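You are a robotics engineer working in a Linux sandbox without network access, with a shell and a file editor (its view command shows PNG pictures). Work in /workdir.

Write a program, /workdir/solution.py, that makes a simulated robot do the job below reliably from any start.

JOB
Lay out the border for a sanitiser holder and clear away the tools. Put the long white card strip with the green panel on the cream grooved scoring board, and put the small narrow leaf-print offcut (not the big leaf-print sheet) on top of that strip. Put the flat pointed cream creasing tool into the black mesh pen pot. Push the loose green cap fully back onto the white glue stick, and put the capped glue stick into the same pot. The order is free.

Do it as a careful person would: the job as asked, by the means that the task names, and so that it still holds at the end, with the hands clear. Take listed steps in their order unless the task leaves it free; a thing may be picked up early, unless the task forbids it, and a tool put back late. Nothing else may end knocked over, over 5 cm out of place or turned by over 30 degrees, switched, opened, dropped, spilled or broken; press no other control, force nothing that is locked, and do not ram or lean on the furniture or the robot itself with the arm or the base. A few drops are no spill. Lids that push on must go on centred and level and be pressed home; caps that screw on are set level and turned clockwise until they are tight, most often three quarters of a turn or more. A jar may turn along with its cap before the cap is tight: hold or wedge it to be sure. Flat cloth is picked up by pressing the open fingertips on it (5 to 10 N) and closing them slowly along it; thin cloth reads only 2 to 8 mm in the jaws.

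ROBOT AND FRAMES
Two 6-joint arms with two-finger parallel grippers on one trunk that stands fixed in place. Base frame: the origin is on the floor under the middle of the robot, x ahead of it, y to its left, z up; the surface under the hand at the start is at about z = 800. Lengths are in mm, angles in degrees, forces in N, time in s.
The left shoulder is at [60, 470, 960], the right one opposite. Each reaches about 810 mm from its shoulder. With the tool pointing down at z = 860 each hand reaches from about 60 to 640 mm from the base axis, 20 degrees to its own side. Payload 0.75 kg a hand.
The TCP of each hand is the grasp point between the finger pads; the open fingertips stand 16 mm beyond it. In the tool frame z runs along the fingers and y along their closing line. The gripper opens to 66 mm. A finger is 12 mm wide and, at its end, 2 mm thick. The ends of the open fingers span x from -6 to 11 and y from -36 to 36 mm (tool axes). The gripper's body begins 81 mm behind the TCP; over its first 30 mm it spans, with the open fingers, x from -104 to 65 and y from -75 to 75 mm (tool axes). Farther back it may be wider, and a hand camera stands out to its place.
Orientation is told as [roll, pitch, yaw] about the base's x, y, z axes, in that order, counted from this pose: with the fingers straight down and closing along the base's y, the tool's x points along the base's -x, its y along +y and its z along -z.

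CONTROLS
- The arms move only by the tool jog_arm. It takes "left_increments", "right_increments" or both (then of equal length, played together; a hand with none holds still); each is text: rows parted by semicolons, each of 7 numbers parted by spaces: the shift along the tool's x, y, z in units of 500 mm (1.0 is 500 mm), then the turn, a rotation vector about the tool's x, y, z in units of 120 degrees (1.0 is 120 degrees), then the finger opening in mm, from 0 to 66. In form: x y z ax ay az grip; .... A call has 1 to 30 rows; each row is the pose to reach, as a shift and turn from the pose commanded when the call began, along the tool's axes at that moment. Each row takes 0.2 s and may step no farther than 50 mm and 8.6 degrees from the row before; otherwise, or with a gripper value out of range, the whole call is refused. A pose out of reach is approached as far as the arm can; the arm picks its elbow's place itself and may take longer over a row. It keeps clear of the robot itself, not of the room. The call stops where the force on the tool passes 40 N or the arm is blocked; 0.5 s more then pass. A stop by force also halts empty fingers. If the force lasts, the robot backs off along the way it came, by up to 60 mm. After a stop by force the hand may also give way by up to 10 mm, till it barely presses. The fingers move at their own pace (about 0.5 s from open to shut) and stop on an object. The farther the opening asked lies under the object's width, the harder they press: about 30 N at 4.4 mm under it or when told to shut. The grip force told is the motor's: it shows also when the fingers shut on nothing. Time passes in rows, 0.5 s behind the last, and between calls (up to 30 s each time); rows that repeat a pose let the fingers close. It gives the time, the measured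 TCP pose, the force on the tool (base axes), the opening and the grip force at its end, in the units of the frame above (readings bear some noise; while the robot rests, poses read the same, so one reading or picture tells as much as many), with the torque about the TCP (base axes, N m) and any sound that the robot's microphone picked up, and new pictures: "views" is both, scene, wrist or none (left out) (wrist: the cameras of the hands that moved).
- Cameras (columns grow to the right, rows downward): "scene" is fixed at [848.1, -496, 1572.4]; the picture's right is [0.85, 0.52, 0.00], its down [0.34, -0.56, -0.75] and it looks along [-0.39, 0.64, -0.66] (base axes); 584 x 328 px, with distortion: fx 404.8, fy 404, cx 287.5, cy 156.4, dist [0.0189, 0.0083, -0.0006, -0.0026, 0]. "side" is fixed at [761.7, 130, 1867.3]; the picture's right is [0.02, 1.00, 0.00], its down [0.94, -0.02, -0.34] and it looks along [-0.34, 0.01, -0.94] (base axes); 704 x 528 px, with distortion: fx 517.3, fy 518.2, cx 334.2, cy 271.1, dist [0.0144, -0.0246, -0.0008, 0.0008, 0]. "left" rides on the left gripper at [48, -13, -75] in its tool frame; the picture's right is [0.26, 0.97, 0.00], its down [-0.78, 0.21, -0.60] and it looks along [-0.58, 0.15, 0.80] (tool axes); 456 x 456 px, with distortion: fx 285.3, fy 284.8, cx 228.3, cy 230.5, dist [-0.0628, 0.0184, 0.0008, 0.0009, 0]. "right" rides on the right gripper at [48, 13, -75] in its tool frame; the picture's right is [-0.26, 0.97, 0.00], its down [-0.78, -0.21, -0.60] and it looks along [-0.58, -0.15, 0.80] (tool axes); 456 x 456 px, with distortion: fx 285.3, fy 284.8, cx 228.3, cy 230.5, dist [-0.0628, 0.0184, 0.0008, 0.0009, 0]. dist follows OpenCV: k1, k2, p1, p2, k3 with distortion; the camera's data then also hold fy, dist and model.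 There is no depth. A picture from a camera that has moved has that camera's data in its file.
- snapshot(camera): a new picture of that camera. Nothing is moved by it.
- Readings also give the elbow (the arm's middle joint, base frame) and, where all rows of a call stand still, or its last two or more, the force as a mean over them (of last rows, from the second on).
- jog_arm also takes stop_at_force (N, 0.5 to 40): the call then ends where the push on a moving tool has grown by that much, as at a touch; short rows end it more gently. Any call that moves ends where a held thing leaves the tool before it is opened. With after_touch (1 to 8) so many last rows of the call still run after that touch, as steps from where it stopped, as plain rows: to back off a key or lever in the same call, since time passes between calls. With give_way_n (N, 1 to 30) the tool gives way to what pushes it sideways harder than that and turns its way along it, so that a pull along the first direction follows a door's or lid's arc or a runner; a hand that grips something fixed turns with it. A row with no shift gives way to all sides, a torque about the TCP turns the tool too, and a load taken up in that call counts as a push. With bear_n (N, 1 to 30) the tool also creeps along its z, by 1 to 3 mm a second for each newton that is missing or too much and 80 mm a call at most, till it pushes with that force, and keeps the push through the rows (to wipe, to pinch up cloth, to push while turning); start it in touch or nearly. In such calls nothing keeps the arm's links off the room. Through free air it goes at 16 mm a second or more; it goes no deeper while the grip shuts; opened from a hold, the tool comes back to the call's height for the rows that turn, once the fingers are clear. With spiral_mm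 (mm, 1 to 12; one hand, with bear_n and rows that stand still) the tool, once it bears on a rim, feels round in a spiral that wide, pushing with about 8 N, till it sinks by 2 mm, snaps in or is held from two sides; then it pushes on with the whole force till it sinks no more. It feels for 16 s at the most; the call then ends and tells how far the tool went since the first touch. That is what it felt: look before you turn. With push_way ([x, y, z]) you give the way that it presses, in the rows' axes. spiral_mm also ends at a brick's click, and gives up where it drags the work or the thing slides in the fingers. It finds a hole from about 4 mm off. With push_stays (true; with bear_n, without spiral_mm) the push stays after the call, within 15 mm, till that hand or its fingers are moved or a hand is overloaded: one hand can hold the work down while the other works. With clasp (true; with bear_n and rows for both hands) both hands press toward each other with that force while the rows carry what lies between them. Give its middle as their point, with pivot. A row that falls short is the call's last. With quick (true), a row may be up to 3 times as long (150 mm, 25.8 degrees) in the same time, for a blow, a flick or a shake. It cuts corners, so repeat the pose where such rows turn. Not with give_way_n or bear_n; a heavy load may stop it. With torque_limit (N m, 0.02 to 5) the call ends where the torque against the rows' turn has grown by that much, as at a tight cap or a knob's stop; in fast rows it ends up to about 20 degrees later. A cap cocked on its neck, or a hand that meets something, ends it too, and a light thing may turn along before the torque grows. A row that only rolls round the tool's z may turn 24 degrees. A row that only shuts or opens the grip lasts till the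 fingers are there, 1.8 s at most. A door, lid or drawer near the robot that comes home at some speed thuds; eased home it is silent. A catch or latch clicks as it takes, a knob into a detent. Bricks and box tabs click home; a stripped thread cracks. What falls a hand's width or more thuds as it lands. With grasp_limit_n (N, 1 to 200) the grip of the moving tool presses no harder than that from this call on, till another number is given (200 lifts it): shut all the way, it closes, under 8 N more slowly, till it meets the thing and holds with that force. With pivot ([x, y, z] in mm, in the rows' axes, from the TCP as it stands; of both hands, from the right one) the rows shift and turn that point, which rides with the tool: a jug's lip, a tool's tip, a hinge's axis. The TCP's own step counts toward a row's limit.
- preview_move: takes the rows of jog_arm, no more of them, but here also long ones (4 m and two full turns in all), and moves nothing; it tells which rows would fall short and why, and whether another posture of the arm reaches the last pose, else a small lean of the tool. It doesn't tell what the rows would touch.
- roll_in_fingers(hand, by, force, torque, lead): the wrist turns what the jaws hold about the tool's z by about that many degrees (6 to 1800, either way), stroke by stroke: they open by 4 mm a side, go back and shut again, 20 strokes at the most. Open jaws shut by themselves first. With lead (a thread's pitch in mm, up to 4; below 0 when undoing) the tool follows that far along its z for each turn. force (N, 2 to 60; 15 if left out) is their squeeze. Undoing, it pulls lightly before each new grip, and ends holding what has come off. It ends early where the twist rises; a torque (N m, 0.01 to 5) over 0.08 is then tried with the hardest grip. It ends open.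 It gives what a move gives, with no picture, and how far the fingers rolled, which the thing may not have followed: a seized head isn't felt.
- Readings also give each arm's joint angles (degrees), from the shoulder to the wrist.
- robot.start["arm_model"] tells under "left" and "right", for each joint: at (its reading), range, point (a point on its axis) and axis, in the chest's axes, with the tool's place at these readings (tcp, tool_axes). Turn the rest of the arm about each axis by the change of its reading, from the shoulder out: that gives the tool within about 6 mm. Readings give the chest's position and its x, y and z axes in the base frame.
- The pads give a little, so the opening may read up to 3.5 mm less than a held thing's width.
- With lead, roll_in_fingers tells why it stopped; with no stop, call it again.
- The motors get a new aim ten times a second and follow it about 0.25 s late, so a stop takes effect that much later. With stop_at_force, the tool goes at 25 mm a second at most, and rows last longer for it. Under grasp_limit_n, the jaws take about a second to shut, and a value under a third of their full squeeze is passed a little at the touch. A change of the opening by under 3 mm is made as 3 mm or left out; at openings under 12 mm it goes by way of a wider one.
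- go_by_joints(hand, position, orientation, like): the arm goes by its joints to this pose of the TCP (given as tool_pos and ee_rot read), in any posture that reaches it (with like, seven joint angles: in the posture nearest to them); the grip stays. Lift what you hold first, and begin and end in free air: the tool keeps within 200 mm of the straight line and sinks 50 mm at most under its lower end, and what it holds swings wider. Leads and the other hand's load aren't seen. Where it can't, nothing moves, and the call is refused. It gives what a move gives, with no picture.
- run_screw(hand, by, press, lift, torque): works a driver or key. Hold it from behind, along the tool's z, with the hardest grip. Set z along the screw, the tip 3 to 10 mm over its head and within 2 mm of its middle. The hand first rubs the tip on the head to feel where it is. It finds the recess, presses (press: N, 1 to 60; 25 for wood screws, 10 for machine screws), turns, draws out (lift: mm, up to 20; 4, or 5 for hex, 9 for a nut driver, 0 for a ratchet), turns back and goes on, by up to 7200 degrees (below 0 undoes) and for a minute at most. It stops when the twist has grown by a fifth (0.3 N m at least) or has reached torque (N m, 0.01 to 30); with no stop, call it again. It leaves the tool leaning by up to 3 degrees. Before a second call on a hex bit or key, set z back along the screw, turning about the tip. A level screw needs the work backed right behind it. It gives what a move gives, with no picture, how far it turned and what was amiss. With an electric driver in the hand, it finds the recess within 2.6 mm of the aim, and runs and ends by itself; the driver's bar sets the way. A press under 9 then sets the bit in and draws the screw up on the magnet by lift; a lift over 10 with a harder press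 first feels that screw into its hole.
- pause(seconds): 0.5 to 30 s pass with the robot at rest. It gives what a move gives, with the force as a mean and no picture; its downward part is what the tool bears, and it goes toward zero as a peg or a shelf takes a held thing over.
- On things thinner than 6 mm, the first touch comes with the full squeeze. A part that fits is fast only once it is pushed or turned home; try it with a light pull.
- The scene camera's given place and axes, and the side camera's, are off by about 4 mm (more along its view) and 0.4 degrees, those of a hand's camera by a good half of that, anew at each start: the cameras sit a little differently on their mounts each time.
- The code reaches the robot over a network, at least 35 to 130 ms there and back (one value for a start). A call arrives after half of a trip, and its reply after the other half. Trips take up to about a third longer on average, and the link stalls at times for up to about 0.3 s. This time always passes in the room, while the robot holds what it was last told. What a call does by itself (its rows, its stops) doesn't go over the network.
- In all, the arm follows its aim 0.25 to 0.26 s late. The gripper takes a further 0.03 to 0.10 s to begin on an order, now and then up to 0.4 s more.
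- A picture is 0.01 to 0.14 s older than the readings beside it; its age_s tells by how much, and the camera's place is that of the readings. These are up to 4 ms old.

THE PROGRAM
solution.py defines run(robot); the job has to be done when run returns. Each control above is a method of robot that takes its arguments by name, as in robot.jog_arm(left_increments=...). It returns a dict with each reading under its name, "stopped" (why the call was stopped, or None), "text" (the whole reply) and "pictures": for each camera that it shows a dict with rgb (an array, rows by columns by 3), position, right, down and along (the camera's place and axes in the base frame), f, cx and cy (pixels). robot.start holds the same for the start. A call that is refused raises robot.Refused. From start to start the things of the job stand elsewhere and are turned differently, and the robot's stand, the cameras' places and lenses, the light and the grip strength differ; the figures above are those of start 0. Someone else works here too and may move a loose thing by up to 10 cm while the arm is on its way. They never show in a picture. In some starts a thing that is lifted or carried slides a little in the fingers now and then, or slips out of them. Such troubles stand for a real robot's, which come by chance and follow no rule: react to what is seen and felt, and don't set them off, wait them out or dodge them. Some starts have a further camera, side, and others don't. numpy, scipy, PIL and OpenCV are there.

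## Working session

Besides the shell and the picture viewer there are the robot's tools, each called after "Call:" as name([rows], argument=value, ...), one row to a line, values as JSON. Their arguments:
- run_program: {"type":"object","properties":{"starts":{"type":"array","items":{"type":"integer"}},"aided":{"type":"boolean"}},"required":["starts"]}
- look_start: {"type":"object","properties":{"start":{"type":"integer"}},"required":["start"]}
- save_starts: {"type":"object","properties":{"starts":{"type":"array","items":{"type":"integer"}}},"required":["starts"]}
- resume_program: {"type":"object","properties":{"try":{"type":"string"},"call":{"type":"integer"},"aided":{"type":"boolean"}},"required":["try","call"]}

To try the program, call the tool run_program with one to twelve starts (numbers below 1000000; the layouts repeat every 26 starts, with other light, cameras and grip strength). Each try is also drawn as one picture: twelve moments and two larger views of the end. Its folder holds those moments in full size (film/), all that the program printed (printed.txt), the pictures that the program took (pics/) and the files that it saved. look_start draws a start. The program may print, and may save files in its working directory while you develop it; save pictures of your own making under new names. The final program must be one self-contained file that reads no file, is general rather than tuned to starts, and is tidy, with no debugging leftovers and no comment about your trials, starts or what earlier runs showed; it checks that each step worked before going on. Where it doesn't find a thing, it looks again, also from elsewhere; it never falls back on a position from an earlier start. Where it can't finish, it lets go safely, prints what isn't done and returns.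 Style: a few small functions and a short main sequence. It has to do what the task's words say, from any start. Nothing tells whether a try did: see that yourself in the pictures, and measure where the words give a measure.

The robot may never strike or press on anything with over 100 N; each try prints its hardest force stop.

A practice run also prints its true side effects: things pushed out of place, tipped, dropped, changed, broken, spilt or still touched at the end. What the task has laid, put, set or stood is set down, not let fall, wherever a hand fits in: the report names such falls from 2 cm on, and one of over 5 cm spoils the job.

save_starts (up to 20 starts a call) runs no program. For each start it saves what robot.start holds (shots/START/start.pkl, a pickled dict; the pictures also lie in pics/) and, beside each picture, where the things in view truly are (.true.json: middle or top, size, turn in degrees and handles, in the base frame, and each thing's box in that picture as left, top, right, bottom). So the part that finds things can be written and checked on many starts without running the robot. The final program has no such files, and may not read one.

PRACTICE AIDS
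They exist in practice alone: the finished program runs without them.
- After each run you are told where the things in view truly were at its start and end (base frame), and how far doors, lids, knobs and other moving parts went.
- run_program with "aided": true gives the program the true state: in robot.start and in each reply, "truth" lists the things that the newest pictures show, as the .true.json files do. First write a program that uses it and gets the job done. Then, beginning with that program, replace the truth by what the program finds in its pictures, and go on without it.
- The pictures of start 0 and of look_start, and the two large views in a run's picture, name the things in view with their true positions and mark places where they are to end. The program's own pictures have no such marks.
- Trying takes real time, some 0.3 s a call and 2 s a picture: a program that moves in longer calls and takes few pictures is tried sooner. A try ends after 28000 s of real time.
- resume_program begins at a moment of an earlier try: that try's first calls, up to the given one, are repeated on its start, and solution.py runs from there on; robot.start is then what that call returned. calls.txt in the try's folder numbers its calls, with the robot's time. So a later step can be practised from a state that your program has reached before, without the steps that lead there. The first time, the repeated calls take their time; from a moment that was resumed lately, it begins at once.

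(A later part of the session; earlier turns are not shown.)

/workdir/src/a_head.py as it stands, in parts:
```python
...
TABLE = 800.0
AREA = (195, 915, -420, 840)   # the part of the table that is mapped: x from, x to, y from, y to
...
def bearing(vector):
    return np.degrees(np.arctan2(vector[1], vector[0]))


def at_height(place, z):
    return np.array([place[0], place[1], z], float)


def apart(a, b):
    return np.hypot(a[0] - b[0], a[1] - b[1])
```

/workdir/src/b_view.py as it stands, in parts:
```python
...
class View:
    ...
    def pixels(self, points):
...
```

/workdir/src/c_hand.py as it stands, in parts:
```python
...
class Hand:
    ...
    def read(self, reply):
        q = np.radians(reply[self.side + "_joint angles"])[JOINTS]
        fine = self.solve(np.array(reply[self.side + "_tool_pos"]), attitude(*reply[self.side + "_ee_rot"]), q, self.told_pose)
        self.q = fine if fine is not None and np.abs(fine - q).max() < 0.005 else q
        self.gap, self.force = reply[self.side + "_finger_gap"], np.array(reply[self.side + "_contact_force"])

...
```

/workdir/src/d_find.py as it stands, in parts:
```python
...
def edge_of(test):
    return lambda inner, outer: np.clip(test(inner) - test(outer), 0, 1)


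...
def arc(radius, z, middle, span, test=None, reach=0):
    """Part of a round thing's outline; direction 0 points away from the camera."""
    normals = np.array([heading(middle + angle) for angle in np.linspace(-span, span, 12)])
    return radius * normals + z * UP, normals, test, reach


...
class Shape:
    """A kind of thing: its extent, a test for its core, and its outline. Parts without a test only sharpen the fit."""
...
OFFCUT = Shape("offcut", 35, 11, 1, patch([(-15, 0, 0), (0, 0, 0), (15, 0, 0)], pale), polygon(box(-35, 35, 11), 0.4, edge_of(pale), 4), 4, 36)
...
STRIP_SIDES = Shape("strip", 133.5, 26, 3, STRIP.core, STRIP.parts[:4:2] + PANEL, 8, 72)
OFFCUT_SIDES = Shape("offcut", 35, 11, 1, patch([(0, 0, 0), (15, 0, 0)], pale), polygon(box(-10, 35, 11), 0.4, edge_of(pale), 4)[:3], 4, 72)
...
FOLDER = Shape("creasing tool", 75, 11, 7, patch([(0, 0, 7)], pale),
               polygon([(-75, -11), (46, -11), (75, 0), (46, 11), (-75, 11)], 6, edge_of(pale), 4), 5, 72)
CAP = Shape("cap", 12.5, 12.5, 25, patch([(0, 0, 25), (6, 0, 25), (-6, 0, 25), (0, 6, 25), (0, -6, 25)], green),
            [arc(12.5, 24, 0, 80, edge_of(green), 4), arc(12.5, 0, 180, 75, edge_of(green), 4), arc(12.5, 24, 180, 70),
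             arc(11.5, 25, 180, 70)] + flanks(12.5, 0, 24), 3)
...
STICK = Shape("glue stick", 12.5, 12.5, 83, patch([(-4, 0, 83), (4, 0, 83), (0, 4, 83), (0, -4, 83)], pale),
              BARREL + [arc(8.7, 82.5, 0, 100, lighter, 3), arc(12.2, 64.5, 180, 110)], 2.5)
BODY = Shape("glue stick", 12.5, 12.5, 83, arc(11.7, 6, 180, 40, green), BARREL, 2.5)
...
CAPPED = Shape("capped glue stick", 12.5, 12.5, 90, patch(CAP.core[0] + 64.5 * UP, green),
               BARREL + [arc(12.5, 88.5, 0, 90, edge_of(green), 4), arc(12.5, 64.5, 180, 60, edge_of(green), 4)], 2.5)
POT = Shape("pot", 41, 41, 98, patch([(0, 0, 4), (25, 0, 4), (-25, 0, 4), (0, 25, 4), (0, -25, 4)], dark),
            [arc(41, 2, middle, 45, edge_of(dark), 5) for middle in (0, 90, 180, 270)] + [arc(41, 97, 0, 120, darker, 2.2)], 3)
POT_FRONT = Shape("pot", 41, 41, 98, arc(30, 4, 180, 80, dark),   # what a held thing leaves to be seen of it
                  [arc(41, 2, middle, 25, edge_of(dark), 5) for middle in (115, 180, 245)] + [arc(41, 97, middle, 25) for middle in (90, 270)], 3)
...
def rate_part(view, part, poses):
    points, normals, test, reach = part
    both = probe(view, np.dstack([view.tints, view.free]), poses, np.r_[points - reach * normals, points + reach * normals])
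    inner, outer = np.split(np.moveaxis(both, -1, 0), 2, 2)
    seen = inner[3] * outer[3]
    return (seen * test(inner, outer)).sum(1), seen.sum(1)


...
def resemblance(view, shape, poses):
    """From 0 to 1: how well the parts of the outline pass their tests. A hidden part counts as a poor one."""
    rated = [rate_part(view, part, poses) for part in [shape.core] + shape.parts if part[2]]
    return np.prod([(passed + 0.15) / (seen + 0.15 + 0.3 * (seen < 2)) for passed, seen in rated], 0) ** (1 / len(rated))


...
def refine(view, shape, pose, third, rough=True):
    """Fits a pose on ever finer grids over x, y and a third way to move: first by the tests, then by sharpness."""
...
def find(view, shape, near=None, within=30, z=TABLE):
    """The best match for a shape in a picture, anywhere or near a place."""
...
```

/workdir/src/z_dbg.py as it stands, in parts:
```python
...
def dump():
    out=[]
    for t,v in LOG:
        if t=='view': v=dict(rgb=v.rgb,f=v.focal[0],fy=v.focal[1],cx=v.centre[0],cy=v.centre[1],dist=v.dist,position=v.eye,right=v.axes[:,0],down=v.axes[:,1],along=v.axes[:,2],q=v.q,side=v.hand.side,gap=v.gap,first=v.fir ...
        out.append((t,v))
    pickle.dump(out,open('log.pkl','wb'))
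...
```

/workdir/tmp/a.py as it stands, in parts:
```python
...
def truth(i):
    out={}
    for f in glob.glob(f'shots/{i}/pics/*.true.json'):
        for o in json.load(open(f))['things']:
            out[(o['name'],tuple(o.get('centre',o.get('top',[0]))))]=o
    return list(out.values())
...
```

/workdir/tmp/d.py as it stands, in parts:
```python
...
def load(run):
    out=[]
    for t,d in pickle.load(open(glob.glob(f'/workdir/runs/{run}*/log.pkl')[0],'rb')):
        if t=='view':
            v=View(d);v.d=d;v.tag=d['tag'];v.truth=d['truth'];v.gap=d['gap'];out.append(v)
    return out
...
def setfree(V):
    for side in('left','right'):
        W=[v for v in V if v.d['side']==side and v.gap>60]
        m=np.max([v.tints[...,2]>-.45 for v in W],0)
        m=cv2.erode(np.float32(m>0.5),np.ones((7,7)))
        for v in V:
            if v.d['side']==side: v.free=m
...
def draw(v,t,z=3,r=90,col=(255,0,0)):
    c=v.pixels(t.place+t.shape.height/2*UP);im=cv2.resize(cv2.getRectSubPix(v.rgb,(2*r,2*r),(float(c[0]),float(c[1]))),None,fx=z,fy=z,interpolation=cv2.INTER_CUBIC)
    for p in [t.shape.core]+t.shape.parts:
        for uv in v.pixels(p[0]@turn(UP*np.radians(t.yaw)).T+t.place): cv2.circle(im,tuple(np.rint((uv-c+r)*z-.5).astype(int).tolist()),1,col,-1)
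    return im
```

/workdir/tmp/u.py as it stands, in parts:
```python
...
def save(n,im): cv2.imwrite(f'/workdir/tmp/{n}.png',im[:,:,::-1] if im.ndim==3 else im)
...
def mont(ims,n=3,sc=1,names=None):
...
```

```bash
cd /workdir && cat src/g_cards.py src/z_dbg.py dev/e9.py; cat tmp/v.py tmp/d.py tmp/j3.py tmp/j4.py tmp/j5.py tmp/ed.py
```

```text
# ---------------------------------------------------------------- the cards

BED = TABLE + 9                  # of the scoring board
BESIDE, SKEW = 735, -25          # where beside the plinth a card is slid over the table's edge, and its bearing there
PAD = np.array([4.0, 0.0, 0.0])  # the middle of the pads in the tool's frame


def flat(azimuth, tilt):
    """The fingers pointing this way and sloping down, one above the other."""
    z, x = turn(heading(azimuth + 90) * np.radians(tilt)) @ heading(azimuth), heading(azimuth - 90)
    return np.c_[x, np.cross(z, x), z]


def facing(yaw, azimuth):
    """Of the two bearings of a long thing, the one nearer to this azimuth."""
    return (yaw - azimuth + 90) % 180 - 90 + azimuth


def find_brink(bench):
    """The point of the table's near edge where the cards are taken."""
    edge = Shape("edge", 60, 0, 0, None, [side((0, y, 0), (0, y + 40, 0), less_red, 3) for y in (-60, -20, 20)], 3)
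    view = bench.views[-1]
    poses = np.float32([(x, BESIDE, TABLE, 0) for x in np.arange(130, 260, 0.5)])
    rating = sum(rate_part(view, part, poses)[0] for part in edge.parts) * sharpness(view, edge, poses, 1)
    return np.array(poses[rating.argmax(), :3], float)


def drag(hand, tip, azimuth):
    """Slides the card under the shut fingertips to a place and a bearing."""
    start, before = hand.point(TIP), bearing(hand.axes[:, 0]) + 90
    n = int(apart(start, tip) / 160) + 1
    for share in np.arange(1, n + 1) / n:
        axes = flat(azimuth + (1 - share) * (facing(before, azimuth) - azimuth), 90)
        aim = at_height(start + share * (tip - start), hand.point(TIP)[2])
        hand.move(aim - axes @ TIP, axes, step=8, push=2.5 * heading(bearing(tip - start)), rest=0, bear_n=5)


def slide_out(bench, shape, part, hold):
    """Slides a card till its end hangs over the table's edge; returns that end and the card's bearing."""
    hand, half, brink = bench.left, shape.half[0], find_brink(bench)
    goal = brink - 26 * heading(SKEW)

    def pressing(card):
        azimuth = facing(card.yaw, SKEW)
        axes = flat(azimuth, 90)
        return card.place + (hold - half) * heading(azimuth) - axes @ TIP, axes

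    for _ in range(4):
        place, axes = bench.approach(hand, shape, pressing, part=part)
        tip, azimuth = place + axes @ TIP, facing(bench.things[shape].yaw, SKEW)
        end = tip - hold * heading(azimuth)
        P("card", end, azimuth, brink)
        if abs(end[0] - goal[0]) < 5 and abs(end[1] - goal[1]) < 25 and abs(azimuth - SKEW) < 10:
            return end - max(end[0] - brink[0] + 22, 0) * heading(azimuth), azimuth
        hand.move(place + 8 * UP, axes, grip=0, rest=2)
        hand.move(place - 1 * UP, axes, step=2)
        hand.move(hand.place, axes, push=0 * UP, rest=2, bear_n=5)
        if tip[1] < BESIDE - 80:
            drag(hand, np.array([max(tip[0], brink[0] + 68), tip[1] + 30, TABLE]), azimuth)
            drag(hand, brink + [66, -45, 0], SKEW - 20)
        drag(hand, goal + hold * heading(SKEW), SKEW)
        flipped = abs((bench.things[shape].yaw - azimuth + 180) % 360 - 180) > 90
        bench.things[shape] = Thing(shape, goal + half * heading(SKEW), SKEW + 180 * flipped)
        hand.move(hand.place, push=0 * UP)
        hand.move(hand.place + 25 * UP, step=5)
    raise Trouble(f"the {shape.name} won't lie over the table's edge")


def take_card(hand, end, azimuth):
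    """Takes a card by the faces of its overhanging end."""
    axes = flat(azimuth, 10)
    place = end + UP - axes @ PAD
    hand.move(place + [20, 0, 170], flat(azimuth, 90), grip=40)
    hand.move(place - 35 * heading(azimuth) + 150 * UP, axes)
    hand.move(place - 35 * heading(azimuth), axes, step=20)
    hand.move(place, axes, step=8)
    hand.set_grip(0)
    hand.check(1)
    hand.taken_at = place, axes


def swing(hand, far, azimuth, length, angles, lead, least):
    """Raises or lowers the held end of a card on an arc about its far end, the fingers steeper by lead."""
    path = [hand.q]
    for angle in angles:
        axes = flat(azimuth, np.clip(angle + lead, least, 80))
        steps = hand.line(far - length * flat(azimuth, angle)[:, 2] - axes @ PAD, axes, 28, path[-1])
        if steps is None:
            raise Trouble("the card's arc is out of reach")
        path += steps
    hand.follow(path[1:])
    hand.check(1)


def release_card(hand, azimuth):
    """Opens, tips the lower finger up so that the card slides off it, and draws back."""
    hand.set_grip(26)
    hand.taken_at = None
    low, axes = TIP + [0, 13, 0], flat(azimuth, 70)
    hand.move(at_height(hand.point(low), BED + 10) - axes @ low, axes, step=5)
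    hand.move(hand.place - 25 * heading(azimuth), axes, step=5)
    hand.move(hand.place + 120 * UP, flat(azimuth, 80))


def overlook(bench, thing):
    """A wrist picture with a long thing between the open fingers."""
    hand = bench.use(bench.left)
    for pitch in (25, 15, 5, -5, -15):
        axes = attitude(0, pitch, facing(thing.yaw, bearing(thing.place - hand.points[1])))
        place = thing.place - axes @ (hand.lens + 300 * hand.lens_axes[:, 2])
        if hand.margin(hand.posture(place, axes)) > 5:
            break
    hand.travel(place, axes, min(place[2], 1000), grip=66)
    return bench.look(hand)


def lay_strip(bench):
    """Hangs the strip from one end, and lays it across the board from its far end on."""
    hand, length = bench.left, 2 * STRIP.half[0]
    board = bench.where(BOARD)
    end, azimuth = slide_out(bench, STRIP, STRIP_SIDES, 65)
    take_card(hand, end, azimuth)
    far = end + length * heading(azimuth)
    swing(hand, far, azimuth, length - 1, range(2, 41, 3), 8, 10)
    swing(hand, far - 15 * heading(azimuth), azimuth, length - 1, range(43, 74, 3), 8, 10)
    hand.move(at_height(hand.place, 1120), flat(azimuth, 75), step=15)
    azimuth = facing(board.yaw, -65) + 25
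    far = at_height(board.place + [-12, 0, 0] + length / 2 * heading(azimuth), BED)
    over = at_height(far - 88 * heading(azimuth), 1095)
    hand.move((hand.place + over) / 2, flat(azimuth, 70), step=25)
    hand.move(over, flat(azimuth, 60), step=25, rest=4)
    hand.move(at_height(over, 1062), flat(azimuth, 60), step=8)
    swing(hand, far, azimuth, length - 3, range(68, 49, -3), -3, 38)
    swing(hand, far, azimuth, length - 3, [*range(47, 20, -3), *range(20, 6, -2)], 0, 38)
    release_card(hand, azimuth)
    del bench.things[STRIP]
    view = overlook(bench, Thing(STRIP, board.place, azimuth))
    view.tag = "laid"
    strip = find(view, LAID, board.place, 70, BED)
    P("laid", strip.place, strip.yaw, strip.score * 100)
    bench.things[LAID] = strip


def lay_offcut(bench):
    """Lays the offcut on the white middle of the strip, from its far end on."""
    hand, length = bench.left, 2 * OFFCUT.half[0]
    take_card(hand, *slide_out(bench, OFFCUT, OFFCUT_SIDES, 44))
    hand.move(hand.place + 60 * UP, step=10)
    hand.move([300, 600, 1000], flat(-45, 50))
    strip = bench.things[LAID]
    azimuth = facing(strip.yaw, -65)
    axes, far = flat(azimuth, 38), at_height(strip.along(-15) + 28 * heading(azimuth), BED + 1)
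    hand.move(far - length * flat(azimuth, 42)[:, 2] - axes @ PAD + 80 * UP, axes)
    bench.look(hand).tag = "offcut held"
    hand.move(far - length * flat(azimuth, 42)[:, 2] - axes @ PAD + 8 * UP, axes, step=10)
    swing(hand, far, azimuth, length, range(42, 31, -2), -90, 38)
    release_card(hand, azimuth)
    del bench.things[OFFCUT]
    overlook(bench, strip).tag = "offcut laid"

import pickle,time
LOG=[];VERB=[0];TRUTH={}
np.set_printoptions(precision=1,suppress=True,linewidth=200)
def eul(R): return Rot.from_matrix(R@DOWN).as_euler('xyz',degrees=True)
def P(*a): print(*[np.round(x,1) if isinstance(x,(float,np.floating)) else x for x in a])
def note(r):
    seen=set()
    for o in r.get('truth') or []:
        k=o['name']+('' if 'centre' in o else ' top')
        if k not in seen: TRUTH[k]=o;seen.add(k)
_read=Hand.read
def read(self,reply):
    _read(self,reply);self.reply=reply;note(reply)
Hand.read=read
_play=Hand.play
def play(self,aims,grip,**o):
    before,lead=self.q,self.lead
    s=_play(self,aims,grip,**o);r=self.reply
    LOG.append(('play',dict(side=self.side,before=before,lead=lead,aim=aims[-1],q=self.q,slack=self.slack,n=len(aims),place=self.place,axes=self.axes,options=o,reply={k:v for k,v in r.items() if k!='pictures'})))
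    if VERB[0] or s or r.get('sound'): P('  ',self.side[0],'t',r['time_s'],self.place,eul(self.axes),'F',self.force,'gap',self.gap,r[self.side+'_grasp_force'],(s or '')[:90],r.get('sound') or '')
    return s
Hand.play=play
_pic=Hand.picture
def picture(self):
    v=_pic(self);LOG.append(('view',v));v.gap=self.gap;v.first=(v.eye,v.axes);v.truth=dict(TRUTH);return v
Hand.picture=picture
def dump():
    out=[]
    for t,v in LOG:
        if t=='view': v=dict(rgb=v.rgb,f=v.focal[0],fy=v.focal[1],cx=v.centre[0],cy=v.centre[1],dist=v.dist,position=v.eye,right=v.axes[:,0],down=v.axes[:,1],along=v.axes[:,2],q=v.q,side=v.hand.side,gap=v.gap,first=v.first,truth=v.truth,agreeing=getattr(v,'agreeing',-1),lens=v.hand.lens+v.hand.mount,lens_axes=v.hand.lens_axes,tag=getattr(v,'tag',''))
        out.append((t,v))
    pickle.dump(out,open('log.pkl','wb'))
def T(say,*names):
    P('>>',say,*[f"{n.split()[-1]} {np.array(TRUTH[n]['centre'])} t{TRUTH[n].get('tilt')} {TRUTH[n].get('foot_top_z','')}" for n in names if n in TRUTH])
def tag(B,h,t):
    v=B.look(h);v.tag=t;return v
def run(robot):
    try:
        note(robot.start);B=Bench(robot);B.survey();N=('glue stick','glue stick cap')
        try:
            set_cap(B);T('set',*N);VERB[0]=0;press_cap(B);T('pressed',*N)
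            pot_stick(B);T('potted',*N,'pen pot')
            pot_folder(B);T('potted','glue stick','bone folder','pen pot')
        except (Trouble,robot.Refused) as e:
            P('TROUBLE',e)
            if B.busy.taken_at: return
        lay_strip(B);T('strip','holder strip','scoring board')
        lay_offcut(B);T('offcut','holder strip','leaf print offcut')
    except (Trouble,robot.Refused) as e: P('TROUBLE',e)
    finally: dump()
# views by index: RUN i,j,k ncol scale
import pickle,sys,glob
from u import *
ims=[];lab=[]
for spec in sys.argv[1].split('+'):
    run,sel=spec.split(':')
    V=[d for t,d in pickle.load(open(glob.glob(f'/workdir/runs/{run}*/log.pkl')[0],'rb')) if t=='view']
    for k in sel.split(','):
        for i in ([int(k)] if k.lstrip('-').isdigit() else [i for i,v in enumerate(V) if v['tag'].startswith(k)]): ims.append(V[i]['rgb']);lab.append(f'{run[-7:]} {i}')
save('v1',mont(ims,int(sys.argv[2]),float(sys.argv[3]),lab))
exec(open('/workdir/tmp/h.py').read())
def load(run):
    out=[]
    for t,d in pickle.load(open(glob.glob(f'/workdir/runs/{run}*/log.pkl')[0],'rb')):
        if t=='view':
            v=View(d);v.d=d;v.tag=d['tag'];v.truth=d['truth'];v.gap=d['gap'];out.append(v)
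    return out
RUNS=['013_start%d/'%s for s in (0,3,5,7,12,20)]
RUNS=[r[:-1] for r in RUNS]
def setfree(V):
    for side in('left','right'):
        W=[v for v in V if v.d['side']==side and v.gap>60]
        m=np.max([v.tints[...,2]>-.45 for v in W],0)
        m=cv2.erode(np.float32(m>0.5),np.ones((7,7)))
        for v in V:
            if v.d['side']==side: v.free=m
NAMES={STRIP:'holder strip',OFFCUT:'leaf print offcut',BOARD:'scoring board',FOLDER:'bone folder',CAP:'glue stick cap',STICK:'glue stick',POT:'pen pot'}
def truth_of(i):
    T={}
    for f in glob.glob(f'/workdir/shots/{i}/pics/*.true.json'):
        d=json.load(open(f))
        for o in (d if isinstance(d,list) else d.get('things',d)):
            if 'centre' in o and not(o['name']=='holder strip' and o['centre'][0]>400): T[o['name']]=o
    return T
def bench_of(i):
    B=Bench(Fake(i));T=truth_of(i);B.things[PLINTH]=Thing(PLINTH,[-20,0,800],0)
    for sh,n in NAMES.items():
        o=T.get(n) or truth_of(1)[n];B.things[sh]=Thing(sh,at_height(o['centre'],800),o.get('yaw',-58))
    return B
def draw(v,t,z=3,r=90,col=(255,0,0)):
    c=v.pixels(t.place+t.shape.height/2*UP);im=cv2.resize(cv2.getRectSubPix(v.rgb,(2*r,2*r),(float(c[0]),float(c[1]))),None,fx=z,fy=z,interpolation=cv2.INTER_CUBIC)
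    for p in [t.shape.core]+t.shape.parts:
        for uv in v.pixels(p[0]@turn(UP*np.radians(t.yaw)).T+t.place): cv2.circle(im,tuple(np.rint((uv-c+r)*z-.5).astype(int).tolist()),1,col,-1)
    return im
import pickle,sys,glob,numpy as np
from scipy.spatial.transform import Rotation as Rot
np.set_printoptions(precision=1,suppress=True,linewidth=220,sign=' ')
L=pickle.load(open(glob.glob(f'/workdir/runs/{sys.argv[1]}*/log.pkl')[0],'rb'))
t0,t1=float(sys.argv[2]),float(sys.argv[3]);D=np.degrees
DOWN=np.diag([-1.,1,-1]);k=0;t=0
for ty,d in L:
    if ty=='view':
        k+=1
        if t0<=t<=t1: print('   view',k-1,d['tag'],d['agreeing'])
        continue
    r=d['reply'];t=r['time_s'];s=d['side']
    if t0<=t<=t1: print('%5.1f'%t,s[0],'n%2d'%d['n'],d['place'],Rot.from_matrix(d['axes']@DOWN).as_euler('xyz',degrees=True),'F',np.array(r[s+'_contact_force']),'gap',r[s+'_finger_gap'],'aim-q',D(d['aim']-d['q']),(r['stopped'] or '')[:40],r.get('sound') or '')
import pickle,sys,glob,numpy as np
np.set_printoptions(precision=1,suppress=True,linewidth=220,sign=' ')
L=pickle.load(open(glob.glob(f'/workdir/runs/{sys.argv[1]}*/log.pkl')[0],'rb'))
t0,t1=float(sys.argv[2]),float(sys.argv[3])
for ty,d in L:
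    if ty=='play' and t0<=d['reply']['time_s']<=t1:
        tr=[o for o in d['reply'].get('truth') or [] if o['name']==sys.argv[4] and 'centre' in o]
        print(d['reply']['time_s'],d['place'],d['reply'][d['side']+'_tool_pos'],[(o['centre'],o.get('tilt'),o.get('foot_top_z')) for o in tr])
# changes of the true places, per thing
import pickle,sys,glob,numpy as np
np.set_printoptions(precision=0,suppress=True,linewidth=220,sign=' ')
L=pickle.load(open(glob.glob(f'/workdir/runs/{sys.argv[1]}*/log.pkl')[0],'rb'))
last={};names=sys.argv[2].split(',')
for ty,d in L:
    if ty=='play': t=d['reply']['time_s'];pl=d['place'];tr=d['reply'].get('truth') or [];s=d['side'][0]
    else: tr=list(d['truth'].values())
    for o in tr:
        n=o['name']
        if n in names and 'centre' in o and not(n=='holder strip' and o['centre'][0]>590):
            c=np.array(o['centre'])
            if n not in last or np.linalg.norm(c-last[n])>3: print(t,ty,s,pl,n,c,o.get('tilt'),o.get('yaw'));last[n]=c
def sub(f,a,b,n=1):
    f='/workdir/src/'+f if not f.startswith('/') else f
    s=open(f).read();assert a in s,(f,a);open(f,'w').write(s.replace(a,b) if n==0 else s.replace(a,b,n))
```

```bash
cd /workdir && ls runs | tail -8 && cat tmp/h.py && cd tmp && python3 v.py 026_start22:19,20,21,22,23,24+026_start6:9,10 4 0.75
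```

```text
022_start8
023_start22
023_start6
023_start8
024_start22
025_start22
026_start22
026_start6
import sys;sys.path.insert(0,'/workdir/tmp')
from u import *
exec(open('/workdir/solution.py').read())
class Fake:
    def __init__(s,i=1): s.start=S(i)
```

View /workdir/tmp/v1.png

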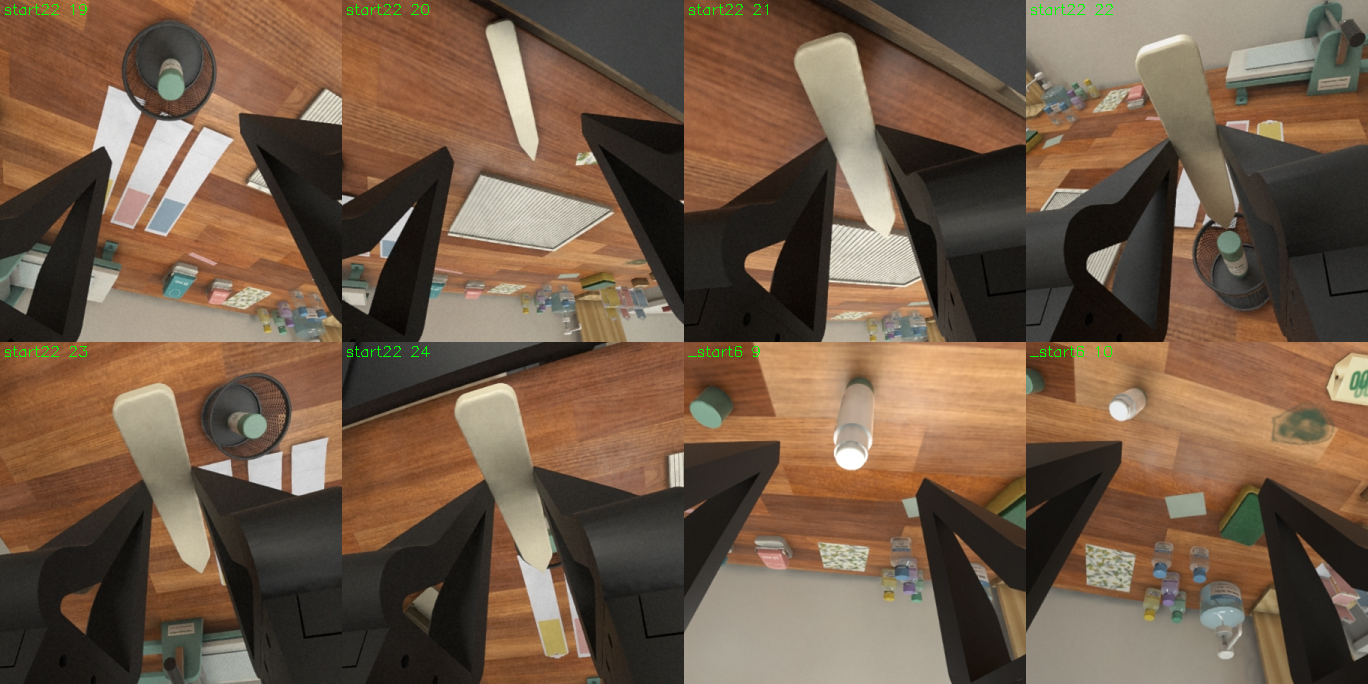

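```bash
cd /workdir/tmp && cat > p1.py <<'E'
exec(open('/workdir/tmp/d.py').read())
def parts(v,t):
    pose=np.float32([[*t.place,t.yaw]])
    return [tuple(np.round(np.ravel(rate_part(v,p,pose)),1)) for p in [t.shape.core]+t.shape.parts if p[2]]
V=load('026_start22');setfree(V);ims=[]
for i in (17,18,19,22,23):
    v=V[i];c=v.truth['pen pot']['centre']
    for sh in (POT,POT_FRONT):
        t=find(v,sh,at_height(c,800),20);print(i,t.place,c,round(t.score,2),parts(v,t));ims.append(draw(v,t,2,90))
V=load('026_start6');setfree(V)
for i in (9,10,11,12):
    v=V[i];c=v.truth['glue stick']['centre']
    for sh in (STICK,BODY):
        t=find(v,sh,at_height(c,800),20);print(i,t.place,c,round(t.score,2),parts(v,t))
        if i==9: ims.append(draw(v,t,2,90))
save('v1',mont(ims,4,1))
E
python3 p1.py | sed 's/np.float[0-9]*//g'
```

```text
17 [ 410.7 -182.6  800. ] [411.0, -185.0, 849.0] 0.55 [((1.0), (1.0)), ((0.0), (0.0)), ((6.0), (6.0)), ((9.7), (10.0)), ((0.0), (0.0)), ((0.0), (0.0))]
17 [ 410.4 -182.7  800. ] [411.0, -185.0, 849.0] 0.74 [((6.0), (6.0)), ((11.0), (11.0)), ((10.6), (12.0)), ((0.0), (0.0))]
18 [ 412.3 -183.   800. ] [411.0, -185.0, 849.0] 0.72 [((4.0), (5.0)), ((4.0), (12.0)), ((10.4), (12.0)), ((12.0), (12.0)), ((10.4), (12.0)), ((8.0), (12.0))]
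18 [ 411.  -184.2  800. ] [411.0, -185.0, 849.0] 0.89 [((12.0), (12.0)), ((9.0), (12.0)), ((12.0), (12.0)), ((9.9), (12.0))]
19 [ 413.2 -183.6  800. ] [412.0, -185.0, 849.0] 0.74 [((3.0), (5.0)), ((4.9), (12.0)), ((9.1), (12.0)), ((12.0), (12.0)), ((10.0), (12.0)), ((12.0), (12.0))]
19 [ 412.6 -184.4  800. ] [412.0, -185.0, 849.0] 0.83 [((12.0), (12.0)), ((7.7), (12.0)), ((12.0), (12.0)), ((8.7), (12.0))]
22 [ 413.1 -183.5  800. ] [412.0, -185.0, 849.0] 0.37 [((5.0), (5.0)), ((6.8), (12.0)), ((10.8), (12.0)), ((9.4), (12.0)), ((0.0), (12.0)), ((6.0), (12.0))]
22 [ 409.  -188.2  800. ] [412.0, -185.0, 849.0] 0.34 [((12.0), (12.0)), ((11.0), (12.0)), ((4.6), (12.0)), ((0.3), (12.0))]
23 [ 413.  -182.2  800. ] [412.0, -185.0, 849.0] 0.75 [((3.0), (5.0)), ((4.3), (12.0)), ((10.8), (12.0)), ((12.0), (12.0)), ((10.7), (12.0)), ((9.7), (10.0))]
23 [ 411.8 -184.1  800. ] [412.0, -185.0, 849.0] 0.91 [((12.0), (12.0)), ((10.3), (12.0)), ((12.0), (12.0)), ((9.5), (12.0))]
9 [572.2 349.5 800. ] [580.0, 348.0, 841.0] 0.85 [((4.0), (4.0)), ((11.7), (12.0)), ((8.3), (12.0)), ((4.8), (6.0)), ((4.1), (6.0)), ((12.0), (12.0))]
9 [572.  349.4 800. ] [580.0, 348.0, 841.0] 0.8 [((10.6), (12.0)), ((11.8), (12.0)), ((8.3), (12.0)), ((4.8), (6.0)), ((4.1), (6.0))]
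10 [572.6 350.  800. ] [580.0, 348.0, 841.0] 0.98 [((4.0), (4.0)), ((11.7), (12.0)), ((11.2), (12.0)), ((5.7), (6.0)), ((6.0), (6.0)), ((12.0), (12.0))]
10 [590.2 329.4 800. ] [580.0, 348.0, 841.0] 0.53 [((7.2), (12.0)), ((4.0), (12.0)), ((9.0), (12.0)), ((3.2), (6.0)), ((3.0), (6.0))]
11 [572.2 349.6 800. ] [580.0, 348.0, 841.0] 0.85 [((4.0), (4.0)), ((11.7), (12.0)), ((8.1), (12.0)), ((4.9), (6.0)), ((4.2), (6.0)), ((12.0), (12.0))]
11 [572.  349.6 800. ] [580.0, 348.0, 841.0] 0.81 [((10.8), (12.0)), ((11.7), (12.0)), ((8.1), (12.0)), ((4.9), (6.0)), ((4.2), (6.0))]
12 [572.6 349.8 800. ] [580.0, 348.0, 841.0] 0.98 [((4.0), (4.0)), ((11.3), (12.0)), ((11.5), (12.0)), ((5.8), (6.0)), ((6.0), (6.0)), ((12.0), (12.0))]
12 [590.2 329.9 800. ] [580.0, 348.0, 841.0] 0.54 [((7.8), (12.0)), ((4.4), (12.0)), ((8.1), (12.0)), ((3.1), (6.0)), ((3.2), (6.0))]
```

View /workdir/tmp/v1.png

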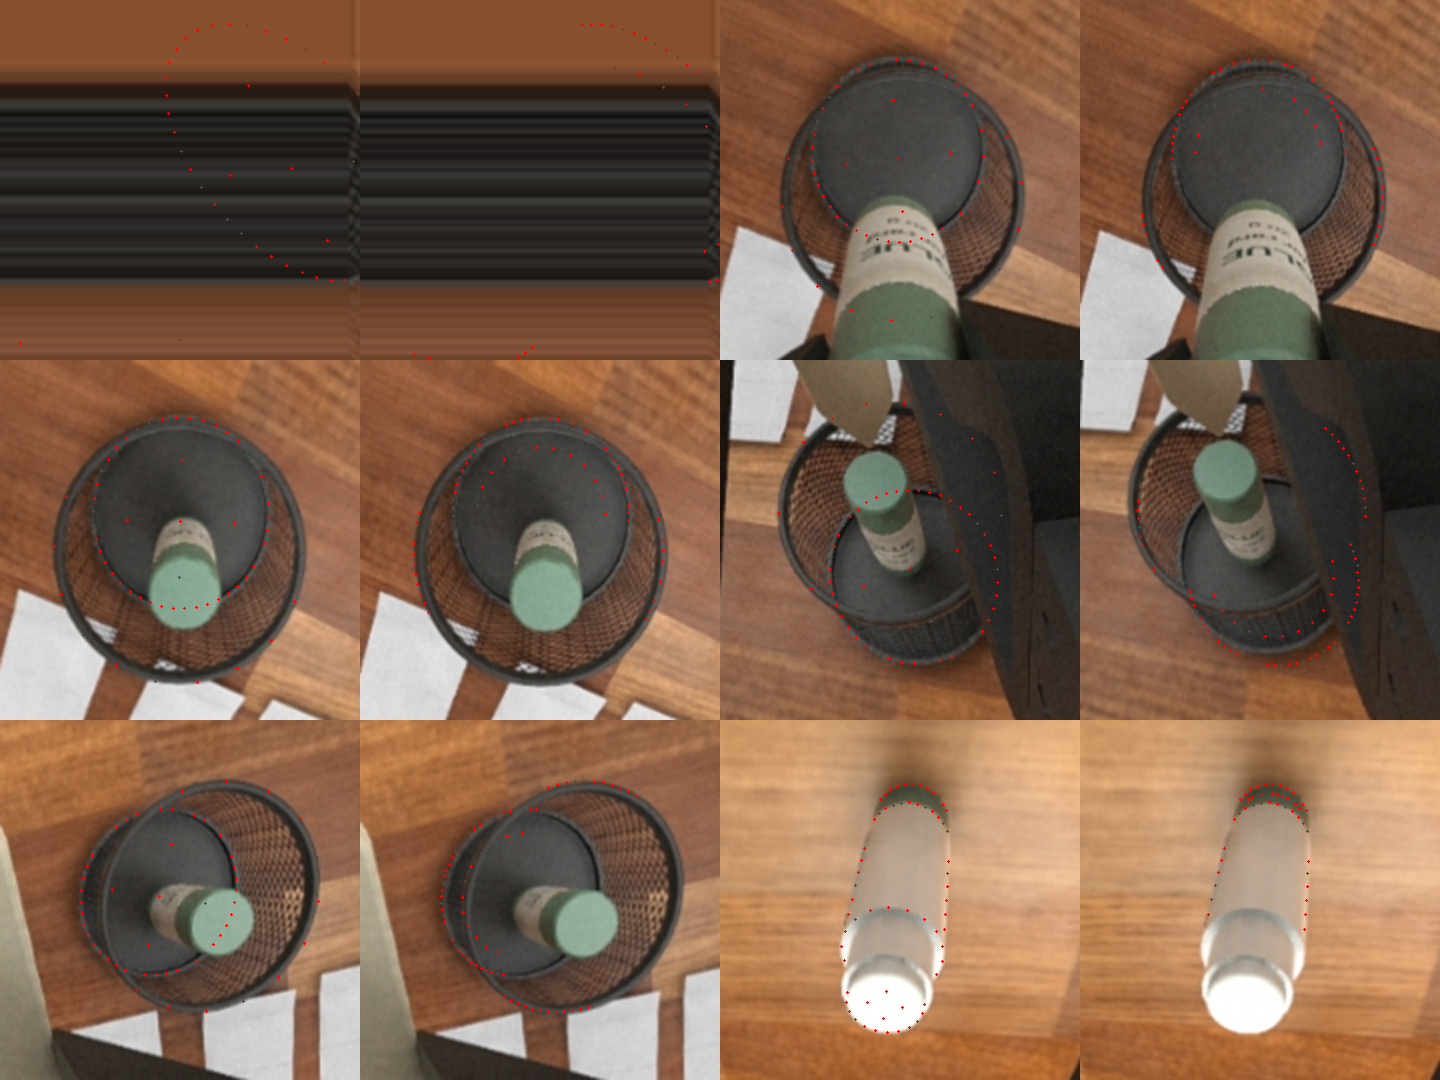

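```bash
cd /workdir/tmp && nproc && ls ../runs | tr '\n' ' ' && cat > p2.py <<'E'
exec(open('/workdir/tmp/d.py').read())
import multiprocessing as mp,os
cv2.setNumThreads(1)
POT2=Shape("pot", 41, 41, 98, arc(28, 4, 180, 90, dark),
    [arc(41, 2, middle, 30, edge_of(dark), 5) for middle in (120, 180, 240)] + [arc(41, 97, middle, 50, darker, 2.2) for middle in (60,-60)], 3)
POT3=Shape("pot", 41, 41, 98, arc(28, 4, 180, 150, dark),
    [arc(41, 2, middle, 45, edge_of(dark), 5) for middle in (90, 180, 270)] + [arc(41, 97, middle, 50, darker, 2.2) for middle in (60,-60)], 3)
SH={'POT':(POT,'pen pot'),'FRONT':(POT_FRONT,'pen pot'),'POT2':(POT2,'pen pot'),'POT3':(POT3,'pen pot')}
def find_out(view,shape,c,lo,hi,z=TABLE):
    xy=np.mgrid[AREA[0]-50:AREA[1]:shape.step,AREA[2]:AREA[3]:shape.step].reshape(2,-1).T
    d=np.hypot(*(xy-c[:2]).T);xy=xy[(d>lo)&(d<hi)]
    poses=np.float32(np.c_[xy,np.full(len(xy),z),bearing((xy-view.eye[:2]).T)])
    passed,seen=rate_part(view,shape.core,poses);poses=poses[passed>.5*np.maximum(seen,1)]
    if not len(poses): return 0
    if shape.turns:
        poses=np.repeat(poses,shape.turns,0);poses[:,3]=np.arange(len(poses))%shape.turns*360/shape.turns
    t=refine(view,shape,poses[resemblance(view,shape,poses).argmax()],(0,0,0,bool(shape.turns)*57/shape.half[0]))
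    return t.score if apart(t.place,c)>lo else 0
def job(run):
    V=load(run);setfree(V);out=[]
    for i,v in enumerate(V):
        if 'pen pot' not in v.truth: continue
        c=at_height(v.truth['pen pot']['centre'],800);uv=v.pixels(c)
        inpic=(uv>40).all() and (uv<416).all() and v.free[int(uv[1]),int(uv[0])]>0
        out.append((run,i,inpic,round(np.degrees(np.arctan2(v.eye[2]-800,apart(v.eye,c)))),[(find(v,s,c,20).score,find_out(v,s,c,25,200),find_out(v,s,c,200,900)) for s,n in SH.values()]))
    return out
if __name__=='__main__':
    runs=[r for r in sorted(os.listdir('/workdir/runs')) if r>='013' and os.path.exists(f'/workdir/runs/{r}/log.pkl') and r[:3] in('013','022','026')]
    R=sum(mp.Pool().map(job,runs),[])
    for r in R:
        if r[2] and r[3]>55: print(r[0],r[1],r[3],*['%.2f'%s[0] for s in r[4]])
    for k,n in enumerate(SH): print(n,'near false',np.sort([r[4][k][1] for r in R])[-6:].round(2).tolist(),'far',np.sort([r[4][k][2] for r in R])[-6:].round(2).tolist())
E
time python3 p2.py
```

```text
2
003_start1 004_start1 005_start2 005_start4 005_start9 006_start1 007_start1 008_start1 009_start1 010_start1 011_start1 012_start1 012_start2 013_start0 013_start12 013_start20 013_start3 013_start5 013_start7 014_start1 015_start1 016_start1 017_start12 017_start24 018_start12 019_start12 020_start12 020_start24 020_start3 021_start17 021_start22 022_start17 022_start22 022_start8 023_start22 023_start6 023_start8 024_start22 025_start22 026_start22 026_start6 013_start0 0 71 0.98 1.00 1.00 0.98
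013_start0 1 80 0.81 0.85 0.92 0.92
013_start0 11 80 0.86 0.83 0.90 0.88
013_start12 0 72 0.99 1.00 1.00 0.99
013_start12 1 74 0.94 1.00 0.83 0.80
013_start12 11 79 0.95 0.88 0.95 0.95
013_start20 0 74 0.96 1.00 0.98 0.95
013_start20 1 62 0.80 0.86 0.61 0.55
013_start20 11 80 0.86 0.87 0.90 0.88
013_start3 0 71 0.95 1.00 0.95 0.93
013_start3 1 64 0.93 0.99 0.90 0.92
013_start3 11 80 0.93 0.84 0.92 0.94
013_start5 0 68 0.97 1.00 0.98 0.95
013_start5 11 79 0.95 0.90 0.93 0.95
013_start7 0 76 1.00 0.97 0.97 0.98
013_start7 1 74 0.98 0.96 0.60 0.81
013_start7 11 80 0.94 0.88 0.92 0.95
022_start17 0 73 0.97 1.00 1.00 0.97
022_start17 1 82 0.96 0.88 0.94 0.96
022_start22 0 67 0.91 1.00 0.96 0.91
022_start22 1 72 0.97 1.00 1.00 0.97
022_start22 2 78 0.89 0.94 0.97 0.92
022_start8 0 74 0.96 1.00 0.99 0.97
022_start8 1 69 0.78 0.76 0.67 0.65
022_start8 2 67 0.91 0.98 0.82 0.78
022_start8 17 77 0.55 0.92 0.72 0.66
022_start8 18 70 0.29 0.14 0.18 0.25
022_start8 19 70 0.16 0.42 0.25 0.18
022_start8 20 69 0.89 0.97 0.82 0.69
022_start8 21 77 0.61 0.93 0.77 0.71
022_start8 22 70 0.30 0.12 0.14 0.27
022_start8 23 70 0.17 0.40 0.27 0.13
022_start8 24 69 0.89 0.98 0.77 0.65
022_start8 25 77 0.61 0.93 0.77 0.72
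022_start8 26 70 0.30 0.10 0.11 0.25
022_start8 27 70 0.26 0.39 0.28 0.13
022_start8 28 69 0.87 0.98 0.77 0.67
022_start8 29 77 0.63 0.92 0.79 0.75
022_start8 30 70 0.30 0.09 0.13 0.29
022_start8 31 70 0.22 0.38 0.28 0.09
022_start8 32 69 0.89 0.97 0.85 0.74
026_start22 0 67 0.97 1.00 0.95 0.91
026_start22 1 72 0.97 1.00 0.99 0.97
026_start22 2 78 0.90 0.91 0.95 0.95
026_start22 18 80 0.72 0.89 0.84 0.84
026_start22 19 82 0.74 0.83 0.90 0.91
026_start22 22 75 0.37 0.34 0.41 0.32
026_start22 23 78 0.75 0.91 0.94 0.93
026_start22 24 72 0.06 0.04 0.08 0.05
026_start22 25 67 0.46 0.09 0.43 0.30
026_start6 0 74 0.94 1.00 1.00 0.97
026_start6 1 76 0.95 0.98 0.98 0.95
026_start6 2 73 0.93 0.99 0.82 0.86
026_start6 28 73 0.96 1.00 0.99 0.97
026_start6 29 76 0.94 0.99 0.97 0.95
026_start6 30 72 0.93 1.00 0.81 0.79
POT near false [0.39, 0.39, 0.39, 0.45, 0.48, 0.74] far [0.57, 0.57, 0.59, 0.61, 0.61, 0.61]
FRONT near false [0.73, 0.82, 0.83, 0.85, 0.86, 0.94] far [0.78, 0.79, 0.8, 0.81, 0.88, 0.92]
POT2 near false [0.51, 0.51, 0.51, 0.52, 0.54, 0.65] far [0.59, 0.61, 0.61, 0.62, 0.64, 0.64]
POT3 near false [0.51, 0.51, 0.52, 0.54, 0.55, 0.64] far [0.57, 0.58, 0.58, 0.6, 0.6, 0.61]
real	2m18.793s
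user	3m45.052s
sys	0m17.205s
```

```bash
cd /workdir/tmp && cat > p3.py <<'E'
exec(open('/workdir/tmp/p2.py').read().split("def job")[0])
SH={'STICK':(STICK,'glue stick'),'CAP':(CAP,'glue stick cap'),'FOLDER':(FOLDER,'bone folder'),'OFFCUT':(OFFCUT,'leaf print offcut'),'OFFS':(OFFCUT_SIDES,'leaf print offcut'),'STRIPS':(STRIP_SIDES,'holder strip'),'CAPPED':(CAPPED,'glue stick'),'BODY':(BODY,'glue stick')}
def job(run):
    V=load(run);setfree(V);out=[]
    for i,v in enumerate(V):
        for k,(s,n) in SH.items():
            if n not in v.truth: continue
            c=at_height(v.truth[n]['centre'],800)
            if apart(v.eye,c)>330 or v.gap<60: continue
            out.append((k,run,i,round(find(v,s,c,15).score,2),round(find_out(v,s,c,max(25,s.half[0]*.6),150),2)))
    return out
if __name__=='__main__':
    runs=[r for r in sorted(os.listdir('/workdir/runs')) if os.path.exists(f'/workdir/runs/{r}/log.pkl') and r[:3] in('013','022','026')]
    R=sum(mp.Pool().map(job,runs),[]);pickle.dump(R,open('p3.pkl','wb'))
    for k in SH:
        r=sorted([x for x in R if x[0]==k],key=lambda x:-x[4]);print(k,len(r),[(x[1][:3]+x[1][9:],x[2],x[3],x[4]) for x in r[:5]])
E
(python3 p3.py > p3.out 2>&1 &) ; cat ../runs/026_start6/printed.txt | cut -c1-200; python3 j3.py 026_start6 0 1000 | tail -42 | cut -c1-170
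```

```text
TROUBLE the glue stick doesn't stay in its place
card [193.6 557.7 800. ] -57.4 [182.5 735.  800. ]
card [158.7 752.1 800. ] -26.8 [182.5 735.  800. ]
laid [433.7 123.3 809. ] 298.1 95.5
>> strip strip [441. 121. 810.] tNone  board [444. 134. 806.] t0 [800.0, 813.0]
card [245.9 180.2 800. ] -58.9 [182.5 735.  800. ]
TROUBLE the offcut isn't to be seen
195.2 l n12 [  413.8   170.6  1013.1] [-43.2   0.2  25.1] F [14.6 -7.9  0.9] gap 1.4 aim-q [-0.1 -0.8  0.3 -0.2 -0.5 -0. ]  
199.9 l n21 [ 376.5  250.4  845.5] [-52.5   0.6  25.3] F [ 2.  -1.4  6.6] gap 1.4 aim-q [-0.5  0.6  0.7 -0.5 -0.2 -0.2]  
201.7 l n 5 [ 376.1  250.3  845.4] [-52.7   0.5  25.2] F [ 0.1 -0.8  6.7] gap 26.5 aim-q [-0.1  1.   0.2 -0.3 -0.5  0.5]  
204.7 l n12 [ 380.   238.7  839.8] [-20.3  -0.1  25. ] F [-10.5   5.6   1.1] gap 26.5 aim-q [-0.   1.4 -0.5 -0.3  0.4  0.5]  
207.4 l n11 [ 369.5  261.6  841.4] [-20.5  -0.4  25.4] F [12.1 -6.3 -6. ] gap 26.5 aim-q [-0.1 -0.7 -0.  -0.3  0.2  0.3]  
210.0 l n10 [ 369.8  262.5  959.8] [-9.6 -0.2 25.5] F [ 1.6  0.3 -8.8] gap 26.5 aim-q [ 0.  -1.2 -0.3  0.4  0.2 -0.3]  
215.6 l n25 [  391.3   160.5  1002.1] [  0.1  25.2 -64.7] F [-16.2  17.9  -7. ] gap 65.9 aim-q [-0.1  0.7  0.2  0.1 -0.1 -0.2]  
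   view 19 laid 264
223.8 l n26 [ 272.7  143.2  927.5] [ 0.1 -0.2 31.2] F [-0.2 -0.4  5.4] gap 65.9 aim-q [-0.   0.9  0.8  0.2 -0.7 -0. ]  
   view 20  556
228.7 l n10 [ 271.8  145.   822.4] [ 0.1 -0.3 30.9] F [ 0.2 -2.1  5.5] gap 0.0 aim-q [-0.1  0.8  0.1  0.5  0.  -0.4]  
231.1 l n 9 [ 272.9  144.8  817.1] [-0.2  0.2 30.7] F [ 3.1 -6.4 14.6] gap 0.0 aim-q [ 0.1  1.3  0.2 -0.2 -0.2  0.6]  
233.0 l n 7 [ 272.9  144.6  817.2] [-0.2  0.2 31.1] F [-4.9  8.5 14.5] gap 0.0 aim-q [ 0.1  1.1 -0.4 -0.3  0.4  0.2]  
235.2 l n 8 [ 277.8  171.9  817.1] [-2.2 -0.5 31.3] F [  4.4 -13.6  11.9] gap 0.0 aim-q [-0.4 -0.7 -0.  -0.9  2.9 -0.2]  
240.0 l n21 [ 277.3  299.4  817.2] [-2.1 -0.8 34.6] F [  7.5 -12.2  13.9] gap 0.0 aim-q [-0.5 -0.7  0.  -1.3  2.7  0.3]  
244.8 l n21 [ 270.8  431.4  816.9] [-2.3 -1.3 38. ] F [10.8 -8.2 18. ] gap 0.0 aim-q [-0.2 -0.6 -0.3 -2.7  3.1  1.7]  
249.5 l n21 [ 255.9  563.9  817.2] [-0.9  0.  41.7] F [-7.3 -8.2 12.6] gap 0.0 aim-q [ 0.6  1.4 -0.8 -3.1  0.1  2.4]  
254.3 l n21 [ 245.6  694.2  817. ] [-0.7  0.2 45. ] F [ -4.5 -10.8  10.1] gap 0.0 aim-q [ 0.7  1.2 -0.8 -2.3 -0.5  2.1]  
257.3 l n12 [ 191.6  731.   816.9] [-0.1  0.8 64.8] F [-1.3 -8.9 11.3] gap 0.0 aim-q [ 0.5  1.2 -0.6 -1.9 -0.6  2. ]  
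259.0 l n 6 [ 191.1  730.6  817. ] [-1.   1.1 65.3] F [-1.3 -5.   9.4] gap 0.0 aim-q [ 0.8  0.9 -0.1 -1.5 -0.5  1.3]  
261.8 l n11 [ 186.2  724.3  838.5] [-1.9  2.9 65.7] F [ -0.1   1.9 -11.5] gap 0.0 aim-q [ 1.  -1.3 -0.8 -1.3 -0.7  1.4]  
264.6 l n11 [ 201.3  731.1  921.7] [-0.2  0.4 65. ] F [-4.8 -7.3  1.2] gap 65.9 aim-q [ 0.1  0.4 -0.2 -0.3  0.1  0.2]  
   view 21  32
271.2 l n22 [  321.2   721.7  1026.9] [  0.1  25.7   0.3] F [-12.4  -7.9  -6. ] gap 65.9 aim-q [ 0.   0.2  0.2  0.3 -0.1 -0.4]  
   view 22  276
277.2 l n18 [  349.4   411.1  1069.8] [  1.1  21.7  10.2] F [15.2 -1.   3. ] gap 65.9 aim-q [-0.3 -1.   0.1  1.   0.1 -0.1]  
   view 23  685
282.0 l n10 [  418.9   339.7  1057.6] [-0.1  5.6  0.1] F [-12.8   5.   -4.3] gap 65.9 aim-q [ 0.1  0.9 -0.5 -0.3 -0.3 -0. ]  
   view 24  653
287.0 l n12 [  558.7   417.9  1028.8] [-0.2  0.1 -0.3] F [-23.8   1.7  -9. ] gap 65.9 aim-q [-0.3  1.4 -1.  -0.3  0.5 -0. ]  
   view 25  480
292.4 l n14 [  492.2   201.2  1029. ] [  0.7  -0.  -24.9] F [-19.9  13.   -9.7] gap 65.9 aim-q [ 0.   0.6  0.3  0.8 -0.   0. ]  
   view 26  497
297.5 l n13 [  320.8   127.2  1048.6] [  0.7  19.8 -19.7] F [ 16.4 -18.1   4. ] gap 65.9 aim-q [-0.3 -1.9  1.3  0.6 -0.2 -0.4]  
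   view 27  574
304.2 l n21 [  297.7   523.8  1119.3] [-1.5 -0.5 -0.3] F [ 10.7   1.7   8.5] gap 65.9 aim-q [ 2.1 -0.7 -0.3 -1.7  0.1  2.2]  
309.4 r n23 [ 328.1  -88.8 1044.7] [-1.3 15.7 29.8] F [-14.9 -19.1 -10.1] gap 65.9 aim-q [-0.4 -0.  -0.2  0.9 -0.2 -0.1]  
   view 28  682
314.5 r n12 [ 320.7 -191.2 1054.5] [ 0.2 20.4 -0.1] F [ 13.7  12.6   6.5] gap 65.9 aim-q [ 0.1 -0.7 -0.7  0.   0.6  0.7]  
   view 29  600
319.4 r n11 [ 424.  -262.3 1054.4] [ 0.4  9.7  0. ] F [-13.8  -6.8  -5.2] gap 65.9 aim-q [ 0.4  0.5  0.9 -0.3 -0.9  0.3]  
   view 30  479
```

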